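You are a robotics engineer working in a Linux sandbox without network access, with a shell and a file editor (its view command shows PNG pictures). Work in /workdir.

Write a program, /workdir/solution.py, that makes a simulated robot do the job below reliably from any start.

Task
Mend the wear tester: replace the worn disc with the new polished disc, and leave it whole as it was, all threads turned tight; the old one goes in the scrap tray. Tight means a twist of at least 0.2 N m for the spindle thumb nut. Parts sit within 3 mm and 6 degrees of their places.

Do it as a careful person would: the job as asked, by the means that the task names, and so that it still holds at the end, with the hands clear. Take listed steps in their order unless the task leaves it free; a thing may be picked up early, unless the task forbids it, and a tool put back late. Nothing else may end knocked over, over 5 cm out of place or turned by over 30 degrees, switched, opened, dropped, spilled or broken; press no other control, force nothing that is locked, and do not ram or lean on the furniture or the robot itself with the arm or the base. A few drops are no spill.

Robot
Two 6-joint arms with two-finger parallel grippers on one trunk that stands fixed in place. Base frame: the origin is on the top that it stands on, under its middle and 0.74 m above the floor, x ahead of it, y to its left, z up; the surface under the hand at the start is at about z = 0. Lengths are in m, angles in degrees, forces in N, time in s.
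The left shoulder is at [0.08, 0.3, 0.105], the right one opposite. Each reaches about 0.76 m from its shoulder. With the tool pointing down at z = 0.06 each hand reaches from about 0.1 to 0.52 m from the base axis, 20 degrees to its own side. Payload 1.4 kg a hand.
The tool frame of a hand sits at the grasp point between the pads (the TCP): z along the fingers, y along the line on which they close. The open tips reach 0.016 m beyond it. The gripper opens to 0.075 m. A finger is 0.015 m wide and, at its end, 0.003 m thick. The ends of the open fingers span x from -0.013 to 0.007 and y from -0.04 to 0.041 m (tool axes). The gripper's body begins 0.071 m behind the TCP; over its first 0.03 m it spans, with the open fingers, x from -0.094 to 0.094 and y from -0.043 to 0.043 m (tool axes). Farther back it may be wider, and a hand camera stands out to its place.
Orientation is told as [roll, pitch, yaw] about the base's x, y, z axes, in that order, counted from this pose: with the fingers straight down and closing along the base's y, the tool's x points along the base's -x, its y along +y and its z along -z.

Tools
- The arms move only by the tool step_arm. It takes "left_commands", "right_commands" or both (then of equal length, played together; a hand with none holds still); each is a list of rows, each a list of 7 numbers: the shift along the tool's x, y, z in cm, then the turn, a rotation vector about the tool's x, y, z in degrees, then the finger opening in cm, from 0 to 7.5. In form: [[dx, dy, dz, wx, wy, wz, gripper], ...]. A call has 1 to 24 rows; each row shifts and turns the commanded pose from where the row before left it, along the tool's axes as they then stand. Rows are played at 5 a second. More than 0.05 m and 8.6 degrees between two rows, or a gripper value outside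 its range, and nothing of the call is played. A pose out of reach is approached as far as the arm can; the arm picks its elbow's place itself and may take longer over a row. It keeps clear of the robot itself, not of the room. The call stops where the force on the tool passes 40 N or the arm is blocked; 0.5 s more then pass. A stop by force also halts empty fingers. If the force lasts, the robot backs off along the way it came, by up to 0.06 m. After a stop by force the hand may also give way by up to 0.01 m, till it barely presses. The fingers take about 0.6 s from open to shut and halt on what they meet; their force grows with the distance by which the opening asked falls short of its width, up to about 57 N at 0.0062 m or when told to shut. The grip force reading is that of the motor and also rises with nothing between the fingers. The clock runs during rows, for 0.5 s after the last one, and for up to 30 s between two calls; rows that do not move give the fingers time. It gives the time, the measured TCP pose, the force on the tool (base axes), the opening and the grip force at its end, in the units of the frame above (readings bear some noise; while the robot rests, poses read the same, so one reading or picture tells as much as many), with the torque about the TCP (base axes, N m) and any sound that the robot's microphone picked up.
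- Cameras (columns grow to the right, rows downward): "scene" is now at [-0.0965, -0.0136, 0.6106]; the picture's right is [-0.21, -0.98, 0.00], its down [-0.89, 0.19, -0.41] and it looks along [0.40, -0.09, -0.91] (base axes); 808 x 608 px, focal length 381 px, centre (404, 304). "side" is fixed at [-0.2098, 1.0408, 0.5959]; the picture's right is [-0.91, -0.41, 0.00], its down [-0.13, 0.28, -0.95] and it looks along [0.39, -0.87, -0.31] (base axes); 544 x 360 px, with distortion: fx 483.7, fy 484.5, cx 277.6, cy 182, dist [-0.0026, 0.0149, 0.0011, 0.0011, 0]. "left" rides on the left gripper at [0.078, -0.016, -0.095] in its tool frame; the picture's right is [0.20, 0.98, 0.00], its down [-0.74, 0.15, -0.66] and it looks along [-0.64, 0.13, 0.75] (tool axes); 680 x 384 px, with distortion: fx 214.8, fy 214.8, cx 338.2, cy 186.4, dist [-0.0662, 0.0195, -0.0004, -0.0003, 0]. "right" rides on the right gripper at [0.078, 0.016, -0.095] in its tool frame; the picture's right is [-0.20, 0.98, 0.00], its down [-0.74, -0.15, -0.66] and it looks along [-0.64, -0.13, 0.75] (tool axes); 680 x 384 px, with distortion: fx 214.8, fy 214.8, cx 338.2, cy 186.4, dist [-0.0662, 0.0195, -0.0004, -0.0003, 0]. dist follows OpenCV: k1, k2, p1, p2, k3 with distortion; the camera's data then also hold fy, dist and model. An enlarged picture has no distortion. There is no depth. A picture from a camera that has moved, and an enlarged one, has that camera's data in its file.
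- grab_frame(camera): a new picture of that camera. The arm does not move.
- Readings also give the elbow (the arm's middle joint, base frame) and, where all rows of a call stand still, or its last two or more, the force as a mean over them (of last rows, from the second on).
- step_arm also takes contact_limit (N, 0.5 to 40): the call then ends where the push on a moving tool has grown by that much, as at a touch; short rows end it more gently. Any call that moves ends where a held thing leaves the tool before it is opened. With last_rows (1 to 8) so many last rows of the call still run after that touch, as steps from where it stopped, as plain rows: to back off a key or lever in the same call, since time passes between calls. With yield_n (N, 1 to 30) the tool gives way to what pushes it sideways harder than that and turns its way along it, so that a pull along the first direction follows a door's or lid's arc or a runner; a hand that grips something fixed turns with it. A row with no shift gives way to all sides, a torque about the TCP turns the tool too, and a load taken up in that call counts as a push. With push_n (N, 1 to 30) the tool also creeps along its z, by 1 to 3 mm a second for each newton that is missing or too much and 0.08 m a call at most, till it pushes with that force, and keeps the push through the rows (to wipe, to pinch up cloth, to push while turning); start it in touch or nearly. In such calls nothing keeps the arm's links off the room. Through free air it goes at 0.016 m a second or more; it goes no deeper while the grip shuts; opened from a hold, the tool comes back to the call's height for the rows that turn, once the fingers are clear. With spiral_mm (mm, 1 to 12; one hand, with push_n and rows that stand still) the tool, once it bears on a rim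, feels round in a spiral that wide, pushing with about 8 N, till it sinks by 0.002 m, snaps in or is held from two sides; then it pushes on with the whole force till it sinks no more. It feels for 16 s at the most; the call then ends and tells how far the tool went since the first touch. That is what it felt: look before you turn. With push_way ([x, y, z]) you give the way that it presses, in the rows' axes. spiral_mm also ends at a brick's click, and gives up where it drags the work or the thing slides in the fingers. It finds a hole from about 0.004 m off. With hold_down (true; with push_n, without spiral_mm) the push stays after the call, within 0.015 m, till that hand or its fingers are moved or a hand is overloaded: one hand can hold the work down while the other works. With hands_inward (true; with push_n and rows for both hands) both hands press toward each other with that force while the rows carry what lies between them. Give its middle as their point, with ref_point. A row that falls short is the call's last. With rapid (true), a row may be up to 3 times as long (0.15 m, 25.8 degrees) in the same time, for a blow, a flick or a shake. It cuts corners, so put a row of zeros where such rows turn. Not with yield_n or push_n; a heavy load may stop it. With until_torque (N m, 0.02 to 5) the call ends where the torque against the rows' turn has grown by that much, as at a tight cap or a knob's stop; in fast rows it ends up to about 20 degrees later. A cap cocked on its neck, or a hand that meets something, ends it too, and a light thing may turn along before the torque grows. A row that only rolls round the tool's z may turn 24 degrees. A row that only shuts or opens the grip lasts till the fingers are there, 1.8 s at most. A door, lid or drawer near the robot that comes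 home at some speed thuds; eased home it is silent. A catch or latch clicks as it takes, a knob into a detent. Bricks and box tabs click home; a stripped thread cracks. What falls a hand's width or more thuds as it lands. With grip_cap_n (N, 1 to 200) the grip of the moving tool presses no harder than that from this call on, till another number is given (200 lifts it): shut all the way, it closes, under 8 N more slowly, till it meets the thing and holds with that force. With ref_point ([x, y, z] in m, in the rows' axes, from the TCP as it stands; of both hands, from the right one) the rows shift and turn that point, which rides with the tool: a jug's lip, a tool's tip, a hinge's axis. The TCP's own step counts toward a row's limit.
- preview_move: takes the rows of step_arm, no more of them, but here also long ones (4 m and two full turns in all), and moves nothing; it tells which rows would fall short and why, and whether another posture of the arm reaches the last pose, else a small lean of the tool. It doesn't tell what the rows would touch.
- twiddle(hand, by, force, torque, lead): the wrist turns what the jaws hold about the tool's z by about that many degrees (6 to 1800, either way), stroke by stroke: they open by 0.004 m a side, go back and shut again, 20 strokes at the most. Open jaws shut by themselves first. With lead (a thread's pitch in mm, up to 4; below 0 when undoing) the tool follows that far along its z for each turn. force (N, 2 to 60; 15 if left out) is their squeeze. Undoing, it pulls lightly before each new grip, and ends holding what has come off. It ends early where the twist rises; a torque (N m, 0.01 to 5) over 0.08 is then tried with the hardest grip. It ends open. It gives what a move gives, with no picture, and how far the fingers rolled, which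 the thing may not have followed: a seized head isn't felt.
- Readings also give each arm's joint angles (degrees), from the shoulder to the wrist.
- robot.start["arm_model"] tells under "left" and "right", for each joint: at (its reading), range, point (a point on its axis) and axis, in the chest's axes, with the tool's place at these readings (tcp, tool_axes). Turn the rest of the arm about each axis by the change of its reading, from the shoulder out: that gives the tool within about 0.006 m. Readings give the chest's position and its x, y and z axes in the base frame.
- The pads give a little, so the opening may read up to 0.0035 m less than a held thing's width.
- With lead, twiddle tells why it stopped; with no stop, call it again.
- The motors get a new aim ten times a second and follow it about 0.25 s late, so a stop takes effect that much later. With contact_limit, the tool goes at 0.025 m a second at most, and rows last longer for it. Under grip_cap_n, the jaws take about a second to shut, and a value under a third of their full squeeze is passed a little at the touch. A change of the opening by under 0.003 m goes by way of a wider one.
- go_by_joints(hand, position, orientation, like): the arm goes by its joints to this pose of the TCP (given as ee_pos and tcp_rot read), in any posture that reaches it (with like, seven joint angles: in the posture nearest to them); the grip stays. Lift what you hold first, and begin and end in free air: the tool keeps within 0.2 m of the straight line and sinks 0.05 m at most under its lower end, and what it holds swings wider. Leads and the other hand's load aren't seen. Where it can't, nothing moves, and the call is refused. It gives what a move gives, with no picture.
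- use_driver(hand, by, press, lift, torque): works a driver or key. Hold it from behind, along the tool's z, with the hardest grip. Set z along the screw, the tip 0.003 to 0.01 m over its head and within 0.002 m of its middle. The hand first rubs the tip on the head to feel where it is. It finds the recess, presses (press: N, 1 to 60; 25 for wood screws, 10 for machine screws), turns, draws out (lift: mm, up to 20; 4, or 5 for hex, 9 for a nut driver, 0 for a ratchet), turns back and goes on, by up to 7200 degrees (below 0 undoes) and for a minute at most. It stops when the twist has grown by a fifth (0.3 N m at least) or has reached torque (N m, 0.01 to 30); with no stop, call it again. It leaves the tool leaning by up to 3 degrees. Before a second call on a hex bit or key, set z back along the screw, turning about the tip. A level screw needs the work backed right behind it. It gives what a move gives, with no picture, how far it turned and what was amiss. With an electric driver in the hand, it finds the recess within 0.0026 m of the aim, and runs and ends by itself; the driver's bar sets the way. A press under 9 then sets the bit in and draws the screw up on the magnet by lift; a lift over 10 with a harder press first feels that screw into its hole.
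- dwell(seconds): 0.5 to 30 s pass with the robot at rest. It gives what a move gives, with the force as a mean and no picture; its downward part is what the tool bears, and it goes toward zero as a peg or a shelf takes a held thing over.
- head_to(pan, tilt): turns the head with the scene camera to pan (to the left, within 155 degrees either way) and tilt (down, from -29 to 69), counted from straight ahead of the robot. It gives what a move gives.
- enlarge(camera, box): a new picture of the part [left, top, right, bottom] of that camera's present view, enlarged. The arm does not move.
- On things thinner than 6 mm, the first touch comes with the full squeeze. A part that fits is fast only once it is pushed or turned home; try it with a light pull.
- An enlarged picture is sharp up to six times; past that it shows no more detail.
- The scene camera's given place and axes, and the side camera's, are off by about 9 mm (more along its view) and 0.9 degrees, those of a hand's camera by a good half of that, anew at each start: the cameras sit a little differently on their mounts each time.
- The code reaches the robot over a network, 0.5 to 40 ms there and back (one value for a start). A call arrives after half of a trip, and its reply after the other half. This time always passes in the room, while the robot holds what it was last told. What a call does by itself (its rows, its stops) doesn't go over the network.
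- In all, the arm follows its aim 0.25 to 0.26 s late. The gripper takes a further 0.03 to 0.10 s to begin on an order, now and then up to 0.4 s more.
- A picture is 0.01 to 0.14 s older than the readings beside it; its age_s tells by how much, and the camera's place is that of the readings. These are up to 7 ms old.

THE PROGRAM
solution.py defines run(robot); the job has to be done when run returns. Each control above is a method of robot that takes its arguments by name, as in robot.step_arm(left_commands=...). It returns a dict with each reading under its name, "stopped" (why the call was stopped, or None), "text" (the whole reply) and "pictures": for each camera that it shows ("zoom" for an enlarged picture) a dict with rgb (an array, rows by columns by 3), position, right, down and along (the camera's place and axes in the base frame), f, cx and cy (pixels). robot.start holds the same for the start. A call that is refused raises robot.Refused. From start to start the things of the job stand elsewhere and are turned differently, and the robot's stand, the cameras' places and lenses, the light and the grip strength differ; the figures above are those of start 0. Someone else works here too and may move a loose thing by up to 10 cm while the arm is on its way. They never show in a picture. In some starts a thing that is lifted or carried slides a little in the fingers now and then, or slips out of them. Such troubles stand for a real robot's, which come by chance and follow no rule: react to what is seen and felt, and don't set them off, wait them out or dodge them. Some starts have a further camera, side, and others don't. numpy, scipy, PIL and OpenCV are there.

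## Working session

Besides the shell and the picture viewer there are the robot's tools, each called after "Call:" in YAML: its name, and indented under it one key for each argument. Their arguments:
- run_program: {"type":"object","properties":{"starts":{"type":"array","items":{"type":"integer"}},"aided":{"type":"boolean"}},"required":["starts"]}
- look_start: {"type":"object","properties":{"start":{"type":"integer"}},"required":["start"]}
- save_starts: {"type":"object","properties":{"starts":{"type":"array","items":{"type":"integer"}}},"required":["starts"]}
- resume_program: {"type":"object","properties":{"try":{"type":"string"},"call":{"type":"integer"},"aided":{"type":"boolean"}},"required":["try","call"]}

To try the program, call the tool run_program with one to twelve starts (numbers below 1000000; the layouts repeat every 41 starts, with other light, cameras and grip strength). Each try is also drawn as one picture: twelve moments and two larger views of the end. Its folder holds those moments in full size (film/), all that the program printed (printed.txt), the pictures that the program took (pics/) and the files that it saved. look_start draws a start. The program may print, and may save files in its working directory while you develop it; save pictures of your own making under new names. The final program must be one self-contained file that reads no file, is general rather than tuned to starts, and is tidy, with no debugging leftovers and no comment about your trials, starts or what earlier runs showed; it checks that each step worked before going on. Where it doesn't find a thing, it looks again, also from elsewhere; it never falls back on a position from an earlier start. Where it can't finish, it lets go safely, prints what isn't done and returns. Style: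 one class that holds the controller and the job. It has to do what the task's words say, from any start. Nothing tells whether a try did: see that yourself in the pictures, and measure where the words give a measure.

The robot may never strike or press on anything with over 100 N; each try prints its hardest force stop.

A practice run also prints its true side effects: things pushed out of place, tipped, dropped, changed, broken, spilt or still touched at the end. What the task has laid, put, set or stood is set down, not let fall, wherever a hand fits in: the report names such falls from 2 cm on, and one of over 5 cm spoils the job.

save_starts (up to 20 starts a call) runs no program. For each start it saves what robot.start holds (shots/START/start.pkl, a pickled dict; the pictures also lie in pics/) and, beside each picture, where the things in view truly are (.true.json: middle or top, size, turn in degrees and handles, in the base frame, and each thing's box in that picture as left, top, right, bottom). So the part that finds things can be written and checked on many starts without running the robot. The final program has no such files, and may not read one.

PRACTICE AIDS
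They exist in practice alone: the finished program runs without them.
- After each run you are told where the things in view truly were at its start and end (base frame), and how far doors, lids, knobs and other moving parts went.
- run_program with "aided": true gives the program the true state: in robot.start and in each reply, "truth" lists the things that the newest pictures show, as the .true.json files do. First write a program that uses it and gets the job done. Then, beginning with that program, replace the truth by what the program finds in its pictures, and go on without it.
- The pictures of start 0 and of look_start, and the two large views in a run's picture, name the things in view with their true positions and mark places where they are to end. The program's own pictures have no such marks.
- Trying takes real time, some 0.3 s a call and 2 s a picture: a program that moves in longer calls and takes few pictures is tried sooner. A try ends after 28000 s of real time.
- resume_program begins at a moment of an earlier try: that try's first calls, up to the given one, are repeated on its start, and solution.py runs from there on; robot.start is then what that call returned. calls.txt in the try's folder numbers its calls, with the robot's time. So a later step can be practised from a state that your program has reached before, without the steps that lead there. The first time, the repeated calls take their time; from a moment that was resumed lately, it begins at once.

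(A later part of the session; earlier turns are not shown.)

```bash
cd /workdir/dev; cat p3_vision.py
```

```text
# ---------------------------------------------------------------- fitting shapes to pictures

def make_view(picture, pose=None):
    """A picture with its lens; pose is the camera's (x right, y down, z along the view)."""
    if pose is None:
        axes = np.array([picture['right'], picture['down'], picture['along']]).T
        pose = shift(*picture['position'])
        pose[:3, :3] = Rotation.from_matrix(axes).as_matrix()
    rgb = np.asarray(picture['rgb'], np.float32)
    return NS(rgb=rgb, pose=pose, dist=picture.get('dist'), size=np.array(rgb.shape[1::-1]),
              f=np.array([picture['f'], picture.get('fy', picture['f'])]),
              c=np.array([picture['cx'], picture['cy']]) - 0.5)


def project(view, points):
    local = carry(inv(view.pose), points)
    xy = local[..., :2] / np.maximum(local[..., 2:], MM)
    if view.dist is not None:
        k1, k2, p1, p2, k3 = view.dist
        x, y = xy[..., 0], xy[..., 1]
        r2 = np.minimum(x * x + y * y, 6.0)
        gain = 1 + r2 * (k1 + r2 * (k2 + r2 * k3))
        xy = np.stack([x * gain + 2 * p1 * x * y + p2 * (r2 + 2 * x * x),
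                       y * gain + 2 * p2 * x * y + p1 * (r2 + 2 * y * y)], -1)
    return xy * view.f + view.c


def in_picture(view, pixels, margin=0.0):
    return np.all((pixels >= margin) & (pixels <= view.size - 1 - margin), -1)


def magnification(view, points):
    """Pixels a metre at these points."""
    return view.f[0] / np.median(np.linalg.norm(points - view.pose[:3, 3], axis=-1))


def back_project(view, pixels, height):
    """Where the rays through these pixels meet a level plane."""
    xy = (np.asarray(pixels, float).reshape(-1, 2) - view.c) / view.f
    if view.dist is not None:
        xy = cv2.undistortPoints(xy[:, None], np.eye(3), np.array(view.dist, float))[:, 0]
    rays = np.c_[xy, np.ones(len(xy))] @ view.pose[:3, :3].T
    eye = view.pose[:3, 3]
    return eye + rays * ((height - eye[2]) / np.minimum(rays[:, 2], -1e-6))[:, None]


def sample(image, pixels):
    grid = np.asarray(pixels, np.float32).reshape(len(pixels), -1, 2)
    values = cv2.remap(image, grid, None, cv2.INTER_LINEAR, borderMode=cv2.BORDER_REPLICATE)
    return values.reshape(np.shape(pixels)[:-1] + image.shape[2:])


def cast(bodies, eye, points, grow=0.0):
    """For rays from the eye through the points: the first hit (1 = at the point) and its colour."""
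    first = np.full(len(points), np.inf)
    colour = np.full((len(points), 3), np.nan)
    for solids, T in bodies:
        origin = carry(inv(T), eye)
        rays = carry(inv(T), points) - origin
        for solid in solids:
            if solid.planes is None:
                continue
            slope = rays @ solid.planes[:, :3].T
            outside = solid.planes[:, :3] @ origin + solid.planes[:, 3] - grow
            t = -outside / np.where(np.abs(slope) < 1e-12, 1e-12, slope)
            entries = np.where(slope < 0, t, -np.inf)
            enter, leave = entries.max(1), np.where(slope < 0, np.inf, t).min(1)
            hit = (enter < leave) & (enter > 0) & (enter < first)
            facing_up = solid.planes[entries[hit].argmax(1), :3] @ T[2, :3]
            first[hit] = enter[hit]
            colour[hit] = np.outer(0.75 + 0.25 * np.maximum(facing_up, 0), solid.colour)
    return first, colour


def contours(bodies, eye, spacing):
    """Points and tangents along the bodies' edges and silhouettes, and each point's solid."""
    points, tangents, owners = [], [], []
    for solids, T in bodies:
        origin = carry(inv(T), eye)
        for solid in solids:
            lines, curves = list(solid.lines), []
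            if solid.barrel is not None:
                x, r0, r1, z0, z1 = solid.barrel
                away = origin[:2] - (x, 0)
                radius = r0 + (r1 - r0) * (origin[2] - z0) / (z1 - z0)
                spread = np.arccos(np.clip(radius / max(np.linalg.norm(away), 1e-9), -1, 1))
                for a in np.arctan2(away[1], away[0]) + np.array([spread, -spread]):
                    lines.append(np.array([(x + r * np.cos(a), r * np.sin(a), z) for r, z in ((r0, z0), (r1, z1))]))
            for a, b in lines:
                n = max(int(np.linalg.norm(b - a) / spacing + 0.37), 1)
                curves.append((a + np.outer((np.arange(n) + 0.75) / (n + 0.5), b - a), np.tile(unit(b - a), (n, 1))))
            for x, y, z, radius in solid.rings:
                n = max(int(2 * np.pi * radius / spacing + 0.37), 12)
                cos, sin = np.cos(np.arange(n) * 2 * np.pi / n), np.sin(np.arange(n) * 2 * np.pi / n)
                curves.append((np.c_[x + radius * cos, y + radius * sin, np.full(n, z)], np.c_[-sin, cos, 0 * cos]))
            for curve, tangent in curves:
                for side in (1, -1) if solid.wire else (1,):
                    outward = unit(np.cross(side * tangent, curve - origin))
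                    points.append(carry(T, curve + solid.wire * outward))
                    tangents.append(side * tangent @ T[:3, :3].T)
                    owners += [solid] * len(curve)
    return np.vstack(points), np.vstack(tangents), owners


def visible_edges(view, bodies, others, spacing):
    """Edge points of the bodies that this view shows, with the change of colour across each."""
    eye, scene = view.pose[:3, 3], bodies + others
    points, tangents, owners = contours(bodies, eye, spacing)
    ahead = (points - eye) @ view.pose[:3, 2] > 0.02
    index = np.flatnonzero(ahead & in_picture(view, project(view, points), 3))
    wire = np.array([owners[i].wire for i in index])
    clearance = (cast(scene, eye, points[index], -0.35 * MM)[0] - 1) * np.linalg.norm(points[index] - eye, axis=1)
    index = index[clearance > -2 * wire]
    points, across = points[index], unit(np.cross(tangents[index], points[index] - eye))
    pixels = project(view, points)
    along = unit(project(view, points + 0.1 * MM * tangents[index]) - pixels)
    normal = np.c_[-along[:, 1], along[:, 0]]
    normal *= np.sign(np.sum(normal * (project(view, points + MM * across) - pixels), 1))[:, None]
    (far_a, colour_a), (far_b, colour_b) = (cast(scene, eye, points + side * 0.8 * MM * across) for side in (-1, 1))
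    far_a, far_b = ((far - 1) * np.linalg.norm(points - eye, axis=1) for far in (far_a, far_b))
    keep = np.minimum(far_a, far_b) > -9 * MM
    for k, i in enumerate(index):
        if owners[i].wire:
            colour_a[k] = owners[i].colour
        elif owners[i].planes is None:
            colour_a[k] = np.nan
        elif owners[i].outline_only:
            keep[k] &= np.ptp(np.nan_to_num(unit(np.array([colour_a[k], colour_b[k]]))), axis=0).max() > 1e-6
    change = colour_b - colour_a
    keep &= ~(np.linalg.norm(change, axis=1) < 12)
    return NS(index=index[keep], points=points[keep], pixels=pixels[keep], normal=normal[keep],
              along=along[keep], change=unit(change[keep]), rough=np.array([owners[i].rough for i in index[keep]]))


def edge_strength(gradient, change):
    """How well colour gradients (edge, place, rgb) match the expected changes; 0 to 1."""
    size = np.linalg.norm(gradient, axis=-1)
    signed = np.sum(gradient * change[:, None], -1)
    signed = np.where(signed > 0.45 * size, signed, 0.0)
    strength = np.where(np.isnan(change[:, :1]), 0.6 * size, signed)
    return strength / (strength + 12.0)


def match_edges(view, edges, reach):
    """Pixel offset along each normal to the best picture edge, and that edge's strength."""
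    steps = np.arange(-reach - 3, reach + 3.01, 0.5)
    line = edges.pixels[:, None] + steps[:, None] * edges.normal[:, None]
    profile = sum(sample(view.rgb, line + k * edges.along[:, None]) for k in (-1.5, 0, 1.5)) / 3
    strength = edge_strength(2 * gaussian_filter1d(profile, 1.6, axis=1, order=1), edges.change)
    left, mid, right = strength[:, :-2], strength[:, 1:-1], strength[:, 2:]
    peaks = (mid > left) & (mid >= right) & (mid > 0.17) & (np.abs(steps[1:-1]) <= reach)
    merit = peaks * mid * np.exp(-0.5 * (steps[1:-1] / (0.7 * reach)) ** 2)
    rows, best = np.arange(len(merit)), merit.argmax(1)
    a, b, c = left[rows, best], mid[rows, best], right[rows, best]
    fine = np.clip(0.25 * (a - c) / np.minimum(a - 2 * b + c, -1e-9), -0.25, 0.25)
    return steps[1:-1][best] + fine, np.where(merit[rows, best] > 0, b, 0.0)


def likely_shifts(view, edges, reach, count):
    """The picture shifts, up to reach pixels, at which the expected edges show best."""
    pick = np.linspace(0, len(edges.pixels) - 1, min(len(edges.pixels), 260)).astype(int)
    step = max(reach / 16, 1.0)
    soft = cv2.GaussianBlur(view.rgb, (0, 0), step)
    span = np.arange(-reach, reach + 0.01, step)
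    grid = np.stack(np.meshgrid(span, span), -1).reshape(-1, 2)
    spots, reach_out = edges.pixels[pick, None] + grid, step * edges.normal[pick, None]
    gradient = (sample(soft, spots + reach_out) - sample(soft, spots - reach_out)) / 2
    score = edge_strength(gradient, edges.change[pick]).mean(0).reshape(len(span), -1)
    peaks = np.flatnonzero((score == maximum_filter(score, 5)) & (score > 0.75 * score.max()))
    return grid[peaks[np.argsort(-score.ravel()[peaks])][:count]]


def pixel_jacobian(view, points, pivot):
    """Pixels per small motion of the points, the motion given in the pivot's frame."""
    base = project(view, points)
    moved = [carry(pivot @ motion(1e-5 * e) @ inv(pivot), points) for e in np.eye(6)]
    return np.stack([(project(view, m) - base) / 1e-5 for m in moved], -1)


def fit_shapes(view, bodies, others, pivot, sigma, search, spacing, restarts=0):
    """Moves the bodies as one until their edges lie on those in the view.

    sigma is the expected error (3 shifts, 3 turns in the pivot's frame) and search the farthest
    that an edge may be off (m). A poor fit is tried again from as many scattered poses as restarts.
    Gives the motion, the share of edges found and their number.
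    """
    prior = np.diag(1 / np.square(sigma))

    def moved(d):
        D = pivot @ motion(d) @ inv(pivot)
        return D, [(solids, D @ T) for solids, T in bodies]

    def refine(d, reaches):
        for reach in reaches:
            D, now = moved(d)
            edges = visible_edges(view, now, others, spacing)
            if len(edges.points) == 0:
                return NS(d=d, motion=D, count=0, share=0.0, merit=0.0, evidence=0.0)
            scale = max(0.55 * MM * magnification(view, edges.points), 1.0)
            offset, strength = match_edges(view, edges, reach * scale)
            J = pixel_jacobian(view, edges.points, at(pivot, carry(D, pivot[:3, 3])))
            J, offset = np.einsum('ni,nij->nj', edges.normal, J) / np.sqrt(scale), offset / np.sqrt(scale)
            step = np.zeros(6)
            for width in np.array([1.6, 1.2, 0.9, 0.7, 0.7]) * reach:
                weight = strength * np.maximum(1 - ((offset - J @ step) / width) ** 2, 0) ** 2
                information = J.T @ (weight[:, None] * J) + prior
                step = np.linalg.solve(information, J.T @ (weight * offset) - prior @ d)
            d = np.r_[d[:3] + step[:3], rotvec(motion(step) @ motion(d))]
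        good = (strength > 0) & (np.abs(offset - J @ step) < np.maximum(edges.rough / (0.55 * MM) * np.sqrt(scale), 1))
        return NS(d=d, motion=moved(d)[0], count=int(good.sum()), share=good.mean(),
                  merit=weight.sum() / (len(good) + 20), evidence=weight.sum() - 0.2 * len(good))

    def attempt(d):
        edges, starts = visible_edges(view, moved(d)[1], others, spacing), [d]
        reach = search * magnification(view, edges.points) if len(edges.points) >= 8 else 0
        if reach > 4:
            J = pixel_jacobian(view, edges.points, pivot)
            gain = np.linalg.solve(np.einsum('nij,nik->jk', J, J) / len(J) + prior, J.mean(0).T)
            starts += [d + gain @ s for s in likely_shifts(view, edges, reach, 3) if np.abs(s).max() > 2]
        best = max((refine(start, (7, 5, 3.5)) for start in starts), key=lambda found: found.merit)
        return refine(best.d, (3, 2.5, 2))

    best = attempt(np.zeros(6))
    for d in np.random.default_rng(0).normal(0, 1.5, (restarts, 6)) * sigma:
        if best.share < 0.7:
            best = max(best, attempt(d), key=lambda found: found.evidence)
    return best
```

```bash
cd /workdir/dev; cat p4_things.py
```

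```text
@lru_cache
def finger_solids(gap):
    """Both fingers in the tool frame, with the outline that the hand's own camera sees."""
    tip_in, tip_out, tip_far = (6.9, 0, 16), (6.85, 3.16, 14.2), (-5.75, 0, 15.8)
    bend, shoulder, root_far = (7.2, 7.6, -11.6), (7.2, 23.5, -49.6), (-49.4, 0, -44.5)
    middle = (-25.6, 0, -11.6)
    solids = []
    for side in (-1, 1):
        def place(*points):
            return [(x, side * (gap / MM / 2 + y), z) for x, y, z in points]
        solids += [solid(place(tip_in, tip_out, tip_far, bend, middle, (7.2, 0, -11.6), (-20, 7.6, -11.6)), DARK,
                         [place(tip_out, bend), place(tip_in, tip_far), place(tip_far, middle)]),
                   solid(place(bend, middle, (7.2, 0, -11.6), shoulder, root_far, (7.2, 0, -62), (7.2, 26, -62),
                               (-60, 0, -62), (-60, 22, -62)), DARK,
                         [place(bend, (7.2, 21.1, -43.9)), place(middle, (-42.3, 0, -34.6))])]
    return solids


GRIPPER_BODY = [block(-94, 8, -46, 46, -100, -67, DARK, edges=False), cylinder(32, -165, -100, DARK, -44, edges='')]
CAMERA_BODY = [block(8, 98, -40, 40, -125, -72, DARK, edges=False)]
BACKDROP = [block(-2000, 2000, -2000, 2000, 300, 320, PALE, edges=False),
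            block(-400, -380, -2000, 2000, -2000, 300, PALE, edges=False)]
TABLE = ([block(-2000, 2000, -2000, 2000, -20, 0, GREEN, edges=False)], np.eye(4))
POLE = (np.zeros(3), 0.6 * UP, 0.06)
FINGERTIP = np.array([1, 0, 16]) * MM
WIDE_OPEN, FINGER_ROOM = 75 * MM, 10 * MM
WAYPOINT = np.array([6, 0.025, 0.025, 6, 6, 6])  # a way's points lie this far apart, in an arm's polar terms
MOST_LAG = np.array([15 * MM] * 3 + [4 * DEG] * 3)
MOST_ERROR = 60 * MM, 14 * DEG  # of the readings; a look that tells of more is not believed
NARROW, WIDE, RESTARTS = 6 * MM, 28 * MM, 12  # how far off a thing may be at a second and at a first look


@lru_cache
def hand_cloud(gap):
    return np.vstack([surface_points(finger_solids(gap), 8 * MM), surface_points(GRIPPER_BODY + CAMERA_BODY, 0.02)])


def thing(solids, outline, height, colour, symmetry, **traits):
    """A thing with its origin on its foot. outline: (x0, x1, y0, y1) from above; symmetry: the turn that leaves
    it the same (0 if round)."""
    return NS(solids=solids, outline=np.array(outline) * MM, height=height * MM, colour=colour, symmetry=symmetry,
              spacing=np.clip((outline[1] - outline[0]) / 50, 1.2, 2.5) * MM, **{'waist': height / 2 * MM, **traits})


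def loose_part(solids, size, colour, tips, leans, symmetry=0, waist=None, rests=(0, 90), sway=50):
    """A thing of a size (length, width, height) that is gripped across its width, with the fingertips at the
    height tips and the tool leaning by one of leans, the best first. Its body's middle is at the height waist.
    It can rest at the tilts in rests, and falls back to them from as far as sway."""
    length, width, height = size
    return thing(solids, (-length / 2, length / 2, -width / 2, width / 2), height, colour, symmetry,
                 width=width * MM, waist=(waist or height / 2) * MM, tips=tips * MM, leans=leans,
                 rests=rests, sway=sway, reversible=waist is None)


def bore(radius, *levels, x=0.0):
    """The mouths of an upright hole."""
    return solid([], METAL, rings=[(x, 0, z, radius) for z in levels])


# The tester's frame: origin on the table under the spindle, x along the bridge toward the pin.
THINGS = {
    'tester': thing([block(-99.7, 119.7, -67, 56.7, 4.5, 44, WHITE, 4, 1.8),
                     solid([], DARK, rings=[(0, 0, 45.9, 38.5)], wire=1.9),
                     solid([], STRIPE, [[(-60, -66.8, 35.6), (80, -66.8, 35.6)]], wire=1.0),
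                     cylinder(10.8, 44, 93, DARK, -72, 'foot side'), cylinder(10.8, 44, 93, DARK, 88, 'foot side'),
                     cylinder(4, 93, 109, METAL, -72, ''), cylinder(6, 93, 109, METAL, 88, ''),
                     cylinder(20, 44, 58, METAL, edges=''), cylinder(4, 58, 82, METAL, edges='')],
                    (-100, 120, -67, 57), 44, WHITE, 360),
    'stand': thing([block(-42, 42, -42, 42, 2.4, 4.5, DARK, 2, 0.7), cylinder(20, 4.5, 16, DARK, edges='')],
                   (-42, 42, -42, 42), 16, DARK, 90),
    'tray': thing([block(-59, 59, -59, 59, 0, 4, RED, edges=False)]
                  + [block(*wall, 0, 27.5, RED, 0.5, 0.8) for a, b in ((-60, -54), (54, 60))
                     for wall in ((a, b, -60, 60), (-60, 60, a, b))], (-60, 60, -60, 60), 28, RED, 90),
    'bridge': loose_part([block(-94, 94, -14, 14, 0.3, 11.8, RED, 7), cylinder(10.7, 11.8, 24, BRASS, 15, 'foot side'),
                          bore(4.5, 0.3, 11.8, x=-80), bore(6.5, 0.3, 11.8, x=80), bore(5.6, 0.3, x=15)],
                         (188, 28, 24), RED, 1.5, (0, 5, 10), 360, waist=6, rests=(0, 90, 180)),
    'pin': loose_part([cone(4.9, 5, 0.8, 0, METAL), cylinder(4.9, 5, 58.6, METAL, edges='side'),
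                       hexagon(21, 58.6, 69.8, DARK), cylinder(3.9, 69.8, 100, METAL, edges='side'),
                       cone(3.9, 100, 2.75, 102, METAL)], (24, 22, 102), DARK, 54, (), 60, waist=64, rests=(81,)),
    'weight': loose_part([cylinder(24, 0, 24, YELLOW, bevel=0.8)], (48, 48, 24), YELLOW, 3, (20, 25, 30, 35)),
    'nut': loose_part([cylinder(12.9, 4.3, 15, BRASS, rough=0.6), cylinder(7.7, 0, 4.3, METAL, edges='foot side'),
                       bore(5, 15), bore(4.3, 0)], (26.6, 26.6, 15), BRASS, 4.5, (0,), waist=9.6, rests=(0, 90, 180), sway=20),
    'washer': loose_part([cylinder(14, 0, 8, BLUE, bevel=0.6), bore(4.5, 8)], (28, 28, 8), BLUE, 0.8, (0, 5, 10)),
    'worn disc': loose_part([cylinder(29, 0, 8, METAL, bevel=0.8), bore(4.7, 8)], (58, 58, 8), BROWN, -1,
                            (10, 17, 24, 30, 3)),
    'new disc': loose_part([cylinder(29, 0.6, 8.2, METAL, bevel=0.8), bore(4.4, 8)], (58, 58, 8), PALE, -3,
                           (8, 15, 0, 22, -10, -20, -30)),
}
BRIDGE = THINGS['bridge']

# (part, what it sits on): x and z of its seat, and the height at which it comes free (mm).
SEATS = {('weight', 'pin'): (0, 70, 102), ('pin', 'bridge'): (15, -27, 24), ('bridge', 'tester'): (8, 93, 109),
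         ('nut', 'tester'): (0, 74, 83.5), ('washer', 'tester'): (0, 66, 83.5), ('worn disc', 'tester'): (0, 58, 83.5),
         ('new disc', 'tester'): (0, 58, 83.5), ('new disc', 'stand'): (0, 16, 24), ('worn disc', 'tray'): (0, 4, 28)}
AS_FOUND = {'weight': 'pin', 'pin': 'bridge', 'bridge': 'tester', 'nut': 'tester', 'washer': 'tester',
            'worn disc': 'tester', 'new disc': 'stand'}
STEPS = [('weight', 'table'), ('bridge', 'table'), ('nut', 'table'), ('washer', 'table'), ('worn disc', 'tray'),
         ('new disc', 'tester'), ('washer', 'tester'), ('nut', 'tester'), ('bridge', 'tester'), ('weight', 'pin')]
PITCH, THREAD, NUT_OPENING = 1.25 * MM, 8 * MM, 56 * MM
PRESS = 16 * MM  # the most that the aim leads a load that is set down; the joints give about 1 N a millimetre
TIGHT = 0.45  # N m as read, which includes the joints' friction
LEVELS = np.array([0, 4, 44, 58, 66, 105]) * MM  # of the faces on which a dropped part can come to rest
TABLE_LEAN, MOST_LEAN = 38, 52  # of the tool: where its body would meet the table, and at the very most
# The pin stays in the bridge's bush. How far its tip is under the bridge, by what bears the bridge:
BUSH = SEATS['pin', 'bridge'][0] * MM
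PIN_DROP = {'tester': 27 * MM, 'table': 0.0, 'hand': 34.6 * MM}


def seat(name, support):
    x, z, _ = SEATS[name, support]
    return shift(x * MM, 0, z * MM)


def engagement(name, support):
    """How far a part has to rise to come free of its support."""
    _, z, free = SEATS.get((name, support), (0, 0, 0))
    return (free - z) * MM


def grip_on(part, lean, tips):
    """The tool's pose in a part's frame, heading along its x, the lowest fingertip at the height tips."""
    T = turn(y=-lean) @ FINGERS_DOWN
    return at(T, (tips + 6 * MM * np.sin(abs(lean) * DEG)) * UP - T[:3, :3] @ FINGERTIP)


def centred(part, held, planned):
    """A part's pose in the tool frame once the fingers have pushed it to their middle and squared it."""
    squared = turn(y=rotvec(held @ inv(planned))[1] / DEG) @ planned
    return at(squared, np.where([0, 1, 0], middle(part, planned), middle(part, held))) @ shift(z=-part.waist)


def middle(part, T):
    return carry(T, part.waist * UP)


def lowest(solids, T):
    return corners_of([(solids, T)])[:, 2].min()


def flipped(part, T):
    return T @ shift(z=part.height) @ turn(x=180)


def tipped(part, T, tilt):
    """T turned about the part's middle so that its axis leans this far from the vertical."""
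    hinge, pivot = unit(np.cross(UP, T[:3, 2]) + 1e-9 * T[:3, 1]), middle(part, T)
    return shift(*pivot) @ turn(*(tilt - tilt_of(T)) * hinge) @ shift(*-pivot) @ T


def nearest_rest(part, T):
    """The tilt at which a part can rest that is near to its tilt at T, or None."""
    tilt = min(tilt_of(T), 180 - tilt_of(T)) if part.reversible else tilt_of(T)
    return next((rest for rest in part.rests if abs(tilt - rest) < (4 if part is BRIDGE else 10)), None)


def bears(ground, centre, level):
    """Whether one of the ground bodies has a face at this level under the centre."""
    below, above = distance_to_bodies(np.array([[*centre[:2], level + z] for z in (-MM, 3 * MM)]), ground)
    return below < 5 * MM and abs(above - 3 * MM) < 1.5 * MM


def settled(part, T, ground):
    """The pose near T in which a part stands or lies on a level face of the ground bodies, if there is one."""
    if nearest_rest(part, T) is not None:
        T = tipped(part, T, nearest_rest(part, T))
    low = T[2, 3] if tilt_of(T) < 1 else lowest(part.solids, T)
    drops = [low - level for level in LEVELS if abs(low - level) < 10 * MM and bears(ground, middle(part, T), level)]
    return raised(T, -min(drops, key=abs, default=0.0))


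def lies(part):
    """The ways in which a part may lie, as poses about its middle; the bridge's length stays along x."""
    if part is BRIDGE:
        ways = [turn(z=yaw) @ turn(x=roll) for yaw in (0, 180) for roll in range(0, 360, 45)]
    elif part is THINGS['pin']:
        ways = [turn(z=yaw) @ turn(y=part.rests[0]) for yaw in range(0, 360, 12)]
    else:
        ways = [turn()] + [turn(z=yaw) @ turn(y=25) for yaw in range(0, 360, 90)]
        ways += [turn(z=yaw) @ turn(y=90) for yaw in range(0, 180, 30)]
        ways += [way @ turn(x=180) for way in ways if not part.reversible]
    return [way @ shift(z=-part.waist) for way in ways]


def grips_around(part, T):
    """Tool poses that take a part lying anyhow, across its width or its height, each with the width gripped."""
    if part is BRIDGE:
        closings = [(shift(-0.022, 0, part.waist) @ turn(x=roll), 2 * part.waist if roll % 180 else part.width)
                    for roll in range(0, 360, 90)]
    else:
        closings = [(shift(z=part.waist) @ turn(z=spin), part.width) for spin in range(0, 360, 15)]
        closings += [(shift(z=part.height / 2) @ turn(x=roll), part.height) for roll in (90, -90)]
    for local, width in closings:
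        straight = T @ local
        y = straight[:3, 1].copy()
        if abs(y[2]) < 0.72 - 0.27 * (part is not BRIDGE) and width < WIDE_OPEN:
            z = unit(y * y[2] - UP)
            straight[:3, :3] = np.transpose([np.cross(y, z), y, z])
            for lean in np.linspace(-TABLE_LEAN, TABLE_LEAN, 9):
                tool = straight @ turn(y=lean) @ shift(z=-7 * MM)
                yield raised(tool, max(lowest(part.solids, T) + MM - lowest(finger_solids(width), tool), 0)), width


def resting_grip(part, held):
    """How to set down a part that has the pose held in the tool frame: so that it comes to rest as nearly upright
    as the tool can lean. Gives the tool's pose over the spot, the part's tilt then and the tilt that it falls to."""
    if part.reversible and held[2, 2] > 0:
        held = flipped(part, held)
    hinge = unit(np.cross(held[2, :3] * (part is not BRIDGE, 1, 0) + (0, 1e-9, 0), -UP))
    for rest in part.rests:
        for off in sorted(range(-part.sway, part.sway + 1, 2), key=abs):
            T = turn(*(rest + off) * hinge)
            tool = shift(*-middle(part, T)[:2], -lowest(part.solids, T)) @ T @ inv(held)
            if tilt_of(tool) > 180 - MOST_LEAN and lowest(GRIPPER_BODY + CAMERA_BODY, tool) > 4 * MM:
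                return NS(tool=tool, tilt=rest + off, rest=rest)
    raise RuntimeError('the part sits too badly in the fingers')
```

```bash
cd /workdir/dev; cat p5_arms.py p6_table.py
```

```text
# ---------------------------------------------------------------- the arms

def arm_geometry(model, chest):
    """Link lengths and joint limits from the robot's own description of an arm."""
    points, angles = np.array(model['point']) + chest, model['at']
    tool_z = np.array(model['tool_axes'][2])
    tcp = np.array(model['tcp']) + chest
    upper, fore = points[3] - points[1], points[4] - points[3]
    drop = (points[5] - points[4]) @ tool_z
    base = points[0] * (1, 1, 0)
    return NS(base=base, foot=(base + (0, -0.085, 0.01), base + (0, 0.085, 0.01), 0.07),
              shoulder=(np.hypot(*(points[1] - points[0])[:2]), points[1][2]),
              upper=np.linalg.norm(upper), fore=np.linalg.norm(fore), drop=drop,
              wrist=np.array(model['tool_axes']) @ (points[4] + drop * tool_z - tcp) * (1, 0, 1),
              crook=angles[1] + angles[3] - np.arctan2(np.hypot(*fore[:2]), fore[2]) / DEG,
              limits=np.array(model['range'])[[1, 3, 4]], roll=model['range'][6][1])


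def posture(arm, T):
    """For a tool pose: the least room to a joint's end (degrees), the wrist's roll and the joints' places."""
    wrist = carry(T, arm.wrist)
    bearing = np.arctan2(*(wrist - arm.base)[1::-1])
    plane = turn(z=bearing / DEG)
    pitch, lean, roll = Rotation.from_matrix((inv(plane) @ T @ FINGERS_DOWN)[:3, :3]).as_euler('YXZ')
    outward = plane[:3, 0]
    shoulder = arm.base + arm.shoulder[0] * outward + arm.shoulder[1] * UP
    knuckle = wrist + arm.drop * (np.sin(pitch) * outward + np.cos(pitch) * UP)
    reach = np.linalg.norm(knuckle - shoulder)
    if not abs(arm.upper - arm.fore) + 0.02 < reach < arm.upper + arm.fore - 0.004:
        return NS(room=-90.0, roll=roll / DEG, joints=np.array([shoulder, shoulder, knuckle, wrist]))
    slope = np.arctan2((knuckle - shoulder) @ outward, (knuckle - shoulder) @ UP)
    upper = slope - np.arccos((arm.upper ** 2 + reach ** 2 - arm.fore ** 2) / (2 * arm.upper * reach))
    fore = slope + np.arccos((arm.fore ** 2 + reach ** 2 - arm.upper ** 2) / (2 * arm.fore * reach))
    angles = np.array([upper / DEG, (fore - upper) / DEG + arm.crook, 180 + (pitch - fore) / DEG - arm.crook])
    room = min(*(angles - arm.limits[:, 0]), *(arm.limits[:, 1] - angles),
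               80 - abs(lean) / DEG, arm.roll - abs(roll) / DEG)
    elbow = shoulder + arm.upper * (np.sin(upper) * outward + np.cos(upper) * UP)
    return NS(room=room, roll=roll / DEG, joints=np.array([shoulder, elbow, knuckle, wrist]))


def nominal_mount(hand):
    """The hand camera's pose in the tool frame, as built."""
    s = 1 if hand == 'right' else -1
    T = shift(0.078, 0.016 * s, -0.095)
    axes = [[-0.2048 * s, 0.9788, 0], [-0.7394, -0.1543 * s, -0.6554], [-0.6414, -0.1346 * s, 0.7553]]
    T[:3, :3] = Rotation.from_matrix(np.transpose(axes)).as_matrix()
    return T


def polar(arm, T):
    """A tool pose as bearing, radius and height about the arm's base, then pitch, side lean and roll."""
    x, y, z = T[:3, 3] - arm.base
    bearing = np.arctan2(y, x) / DEG
    angles = Rotation.from_matrix((turn(z=-bearing) @ T @ FINGERS_DOWN)[:3, :3]).as_euler('YXZ', degrees=True)
    return np.r_[bearing, np.hypot(x, y), z, angles]


def from_polar(arm, q):
    return (shift(*arm.base) @ turn(z=q[0]) @ shift(q[1], 0, q[2]) @ turn(y=q[3]) @ turn(x=q[4]) @ turn(z=q[5])
            @ FINGERS_DOWN)


# ---------------------------------------------------------------- the table seen from above

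CELL = 4 * MM
GRID = np.stack(np.meshgrid(np.arange(-0.2, 0.8, CELL), np.arange(-0.9, 0.8, CELL), [0.0], indexing='ij'), -1)[:, :, 0]


def cell_values(field, points):
    index = np.clip(((points[..., :2] - GRID[0, 0, :2]) / CELL).round().astype(int), 0, np.array(field.shape) - 1)
    return field[index[..., 0], index[..., 1]]


def likeness(colours, colour):
    """1 for this colour in brighter or dimmer light, toward 0 for others."""
    ratio = np.log((colours + 20.0) / (np.array(colour) + 20.0))
    light = ratio.mean(-1)
    tolerance = 0.085 if colour is GREEN else 0.13 + 0.15 * np.ptp(np.log(colour))
    return np.exp(-np.sum((ratio - light[..., None]) ** 2, -1) / tolerance ** 2 - (light / 0.7) ** 2)


def colour_match(view, body, others):
    """How well the picture shows the body's colours, from 0 to 1: the least of its coloured solids in sight."""
    (solids, T), eye, matches = body, view.pose[:3, 3], [1.0]
    for solid in (solid for solid in solids if not np.isnan(solid.colour[0])):
        points = surface_points([solid], 4 * MM)
        points = carry(T, points + 0.3 * (points.mean(0) - points))
        pixels = project(view, points)
        seen = in_picture(view, pixels) & (cast([([solid], T)], eye, points)[0] <= cast([body] + others, eye, points)[0])
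        matches.append((likeness(sample(view.rgb, pixels)[seen], solid.colour).sum() + 0.01 * len(seen))
                       / (seen.sum() + 0.1 * len(seen)))
    return min(matches)


def outline_mask(view, clouds):
    """The pixels covered by the convex hulls of these point clouds."""
    mask = np.zeros(view.size[::-1], np.uint8)
    for cloud in clouds:
        cloud = cloud[(cloud - view.pose[:3, 3]) @ view.pose[:3, 2] > 0.01]
        if len(cloud):
            pixels = np.clip(project(view, cloud), -3000, 3000).round().astype(np.int32)
            cv2.fillConvexPoly(mask, cv2.convexHull(pixels), 1)
    return mask


def in_sight(view, hidden, height):
    """For each cell of a level plane, its pixel and whether the view shows it."""
    pixels = project(view, GRID + height * UP)
    ahead = (GRID - view.pose[:3, 3]) @ view.pose[:3, 2] > 0.05
    return pixels, ahead & in_picture(view, pixels) & (sample(hidden, pixels) == 0)


def white_balance(view, hidden):
    """The gains that give the table its own green."""
    pixels, seen = in_sight(view, hidden, 0.0)
    near = seen & (np.abs(GRID[..., 0] - 0.2) < 0.2) & (np.abs(GRID[..., 1] + 0.1) < 0.4)
    return GREEN / np.median(sample(view.rgb, pixels)[near], axis=0) if near.any() else np.ones(3)


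def top_view(view, hidden, height):
    """The colours on a level plane, cell by cell, and which cells are in sight."""
    pixels, seen = in_sight(view, hidden, height)
    return sample(view.rgb, pixels) * white_balance(view, hidden), seen


def likely_places(view, hidden, thing, count):
    """Poses on the table where something of this thing's colour and outline stands free."""
    colours, seen = top_view(view, hidden, thing.height / 2)
    bare = likeness(colours, GREEN)
    inside = np.where(seen, (likeness(colours, thing.colour) + 1 - bare) / 2, 0.35).astype(np.float32)
    around = np.where(seen, bare, 0.5).astype(np.float32)
    centre, half = thing.outline.reshape(2, 2).mean(1), np.ptp(thing.outline.reshape(2, 2), axis=1) / 2
    rim = 4 * MM + min(thing.height, 0.05) / 3
    n = int((np.linalg.norm(half) + 2 * rim + 0.02) / CELL)
    offsets = np.stack(np.meshgrid(*[np.arange(-n, n + 1) * CELL] * 2, indexing='ij'), -1)
    yaws, scores = np.arange(0, min(thing.symmetry, 180) or 1, 7.5), []
    for yaw in yaws:
        local = offsets @ turn(z=yaw)[:2, :2]
        out = (np.abs(local) - half).max(-1) if thing.symmetry else np.linalg.norm(local, axis=-1) - half[0]
        core, ring = (out < 0).astype(np.float32), ((out > rim) & (out < rim + 14 * MM)).astype(np.float32)
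        freedom = np.maximum(cv2.filter2D(around, -1, ring / ring.sum()), 0)
        scores.append(cv2.filter2D(inside, -1, core / core.sum()) * freedom ** 0.7)
    score = np.max(scores, 0)
    peaks = np.argwhere((score == maximum_filter(score, 11)) & (score > max(0.3, 0.7 * score.max())))
    places = []
    for i, j in sorted(peaks, key=lambda peak: -score[tuple(peak)])[:count]:
        yaw = yaws[np.argmax([s[i, j] for s in scores])]
        places += [shift(*GRID[i, j]) @ turn(z=yaw + flip) @ shift(*-centre)
                   for flip in ((0, 180) if thing.symmetry == 360 else (0,))]
    return places


def zoom_box(view, points, most=5.0):
    """A box of the picture's own shape around these points."""
    pixels = np.clip(project(view, points), 0, view.size)
    scale = np.clip((np.ptp(pixels, axis=0) / view.size).max(), 1 / most, 1.0)
    corner = np.clip((pixels.min(0) + pixels.max(0) - scale * view.size) / 2, 0, (1 - scale) * view.size)
    return [int(round(v)) for v in (*corner, *(corner + scale * view.size))]


def padded(points, margin):
    return np.vstack([points + sign * margin * axis for axis in np.eye(3) for sign in (-1, 1)])


def sightings(view, earlier, hidden, part, near):
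    """Pixels where something of this part's size and colour shows, the likeliest first. It has to be absent
    from the earlier pictures or, with none, to differ from the table."""
    def soft(rgb):
        return np.log(cv2.GaussianBlur(rgb, (0, 0), 1.0) + 20)

    colours = view.rgb * white_balance(view, hidden)
    novelty = 1 - likeness(colours, GREEN)
    if earlier:
        changes = [soft(view.rgb) - soft(rgb) for rgb in earlier]
        novelty = np.min([np.linalg.norm(d - 0.7 * d.mean(-1, keepdims=True), axis=-1) for d in changes], 0) / 0.2
    shiny = np.isnan(part.solids[0].colour[0])
    score = np.minimum(novelty, 1) * (hidden == 0) * (0.1 + shiny + likeness(colours, part.colour))
    length, width = magnification(view, near) * 2 * part.outline[[1, 3]]
    score = cv2.GaussianBlur(score.astype(np.float32), (0, 0), 0.3 * width)
    peaks = np.argwhere((score == maximum_filter(score, int(length))) & (score > 0.2 * score.max()))
    far = np.linalg.norm((back_project(view, peaks[:, ::-1], 0.02) - near)[:, :2], axis=1)
    return peaks[np.argsort(-score[tuple(peaks.T)] / (1 + (far / 0.25) ** 2)), ::-1].astype(float)


def round_poses(view, pixel, part, ground):
    """The poses in which a round part that shows at this pixel is borne by one of the ground bodies."""
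    for way in lies(part):
        for level in LEVELS:
            centre = back_project(view, pixel, level - lowest(part.solids, way))[0]
            if bears(ground, centre, level):
                yield shift(*centre) @ way


def bridge_poses(view, pixel, hidden, ground):
    """The poses, level or sloping, in which the bridge touches the ground bodies and fills the red patch at this pixel."""
    red = (likeness(view.rgb * white_balance(view, hidden), RED) > 0.3) & (hidden == 0)
    size = int(0.03 * magnification(view, back_project(view, pixel, 0.05))) | 1
    patches = cv2.connectedComponents(cv2.dilate(red.astype(np.uint8), np.ones((size, size))))[1]
    patch = np.argwhere(red & (patches == patches[int(pixel[1]), int(pixel[0])]))[:, ::-1]
    if len(patch) < 30:
        return
    points = back_project(view, patch, 0.05)
    along = points @ np.linalg.eigh(np.cov(points.T))[1][:, -1]
    ends = [patch[side > np.percentile(side, 99.5) - 8 * MM].mean(0) for side in (along, -along)]
    for a, b in product(*[[back_project(view, end, height)[0] for height in (0.01, 0.05, 0.1)] for end in ends]):
        (x, y, z), length = b - a, np.linalg.norm(b - a)
        frame = shift(*(a + b) / 2) @ turn(z=np.arctan2(y, x) / DEG) @ turn(y=-np.arcsin(z / length) / DEG)
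        gap = distance_to_bodies(np.linspace(a, b, 20), ground).min()
        if abs(length - 2 * BRIDGE.outline[1] + 0.01) < 0.02 and -0.015 < gap < 0.025:
            yield from (frame @ way for way in lies(BRIDGE))
```

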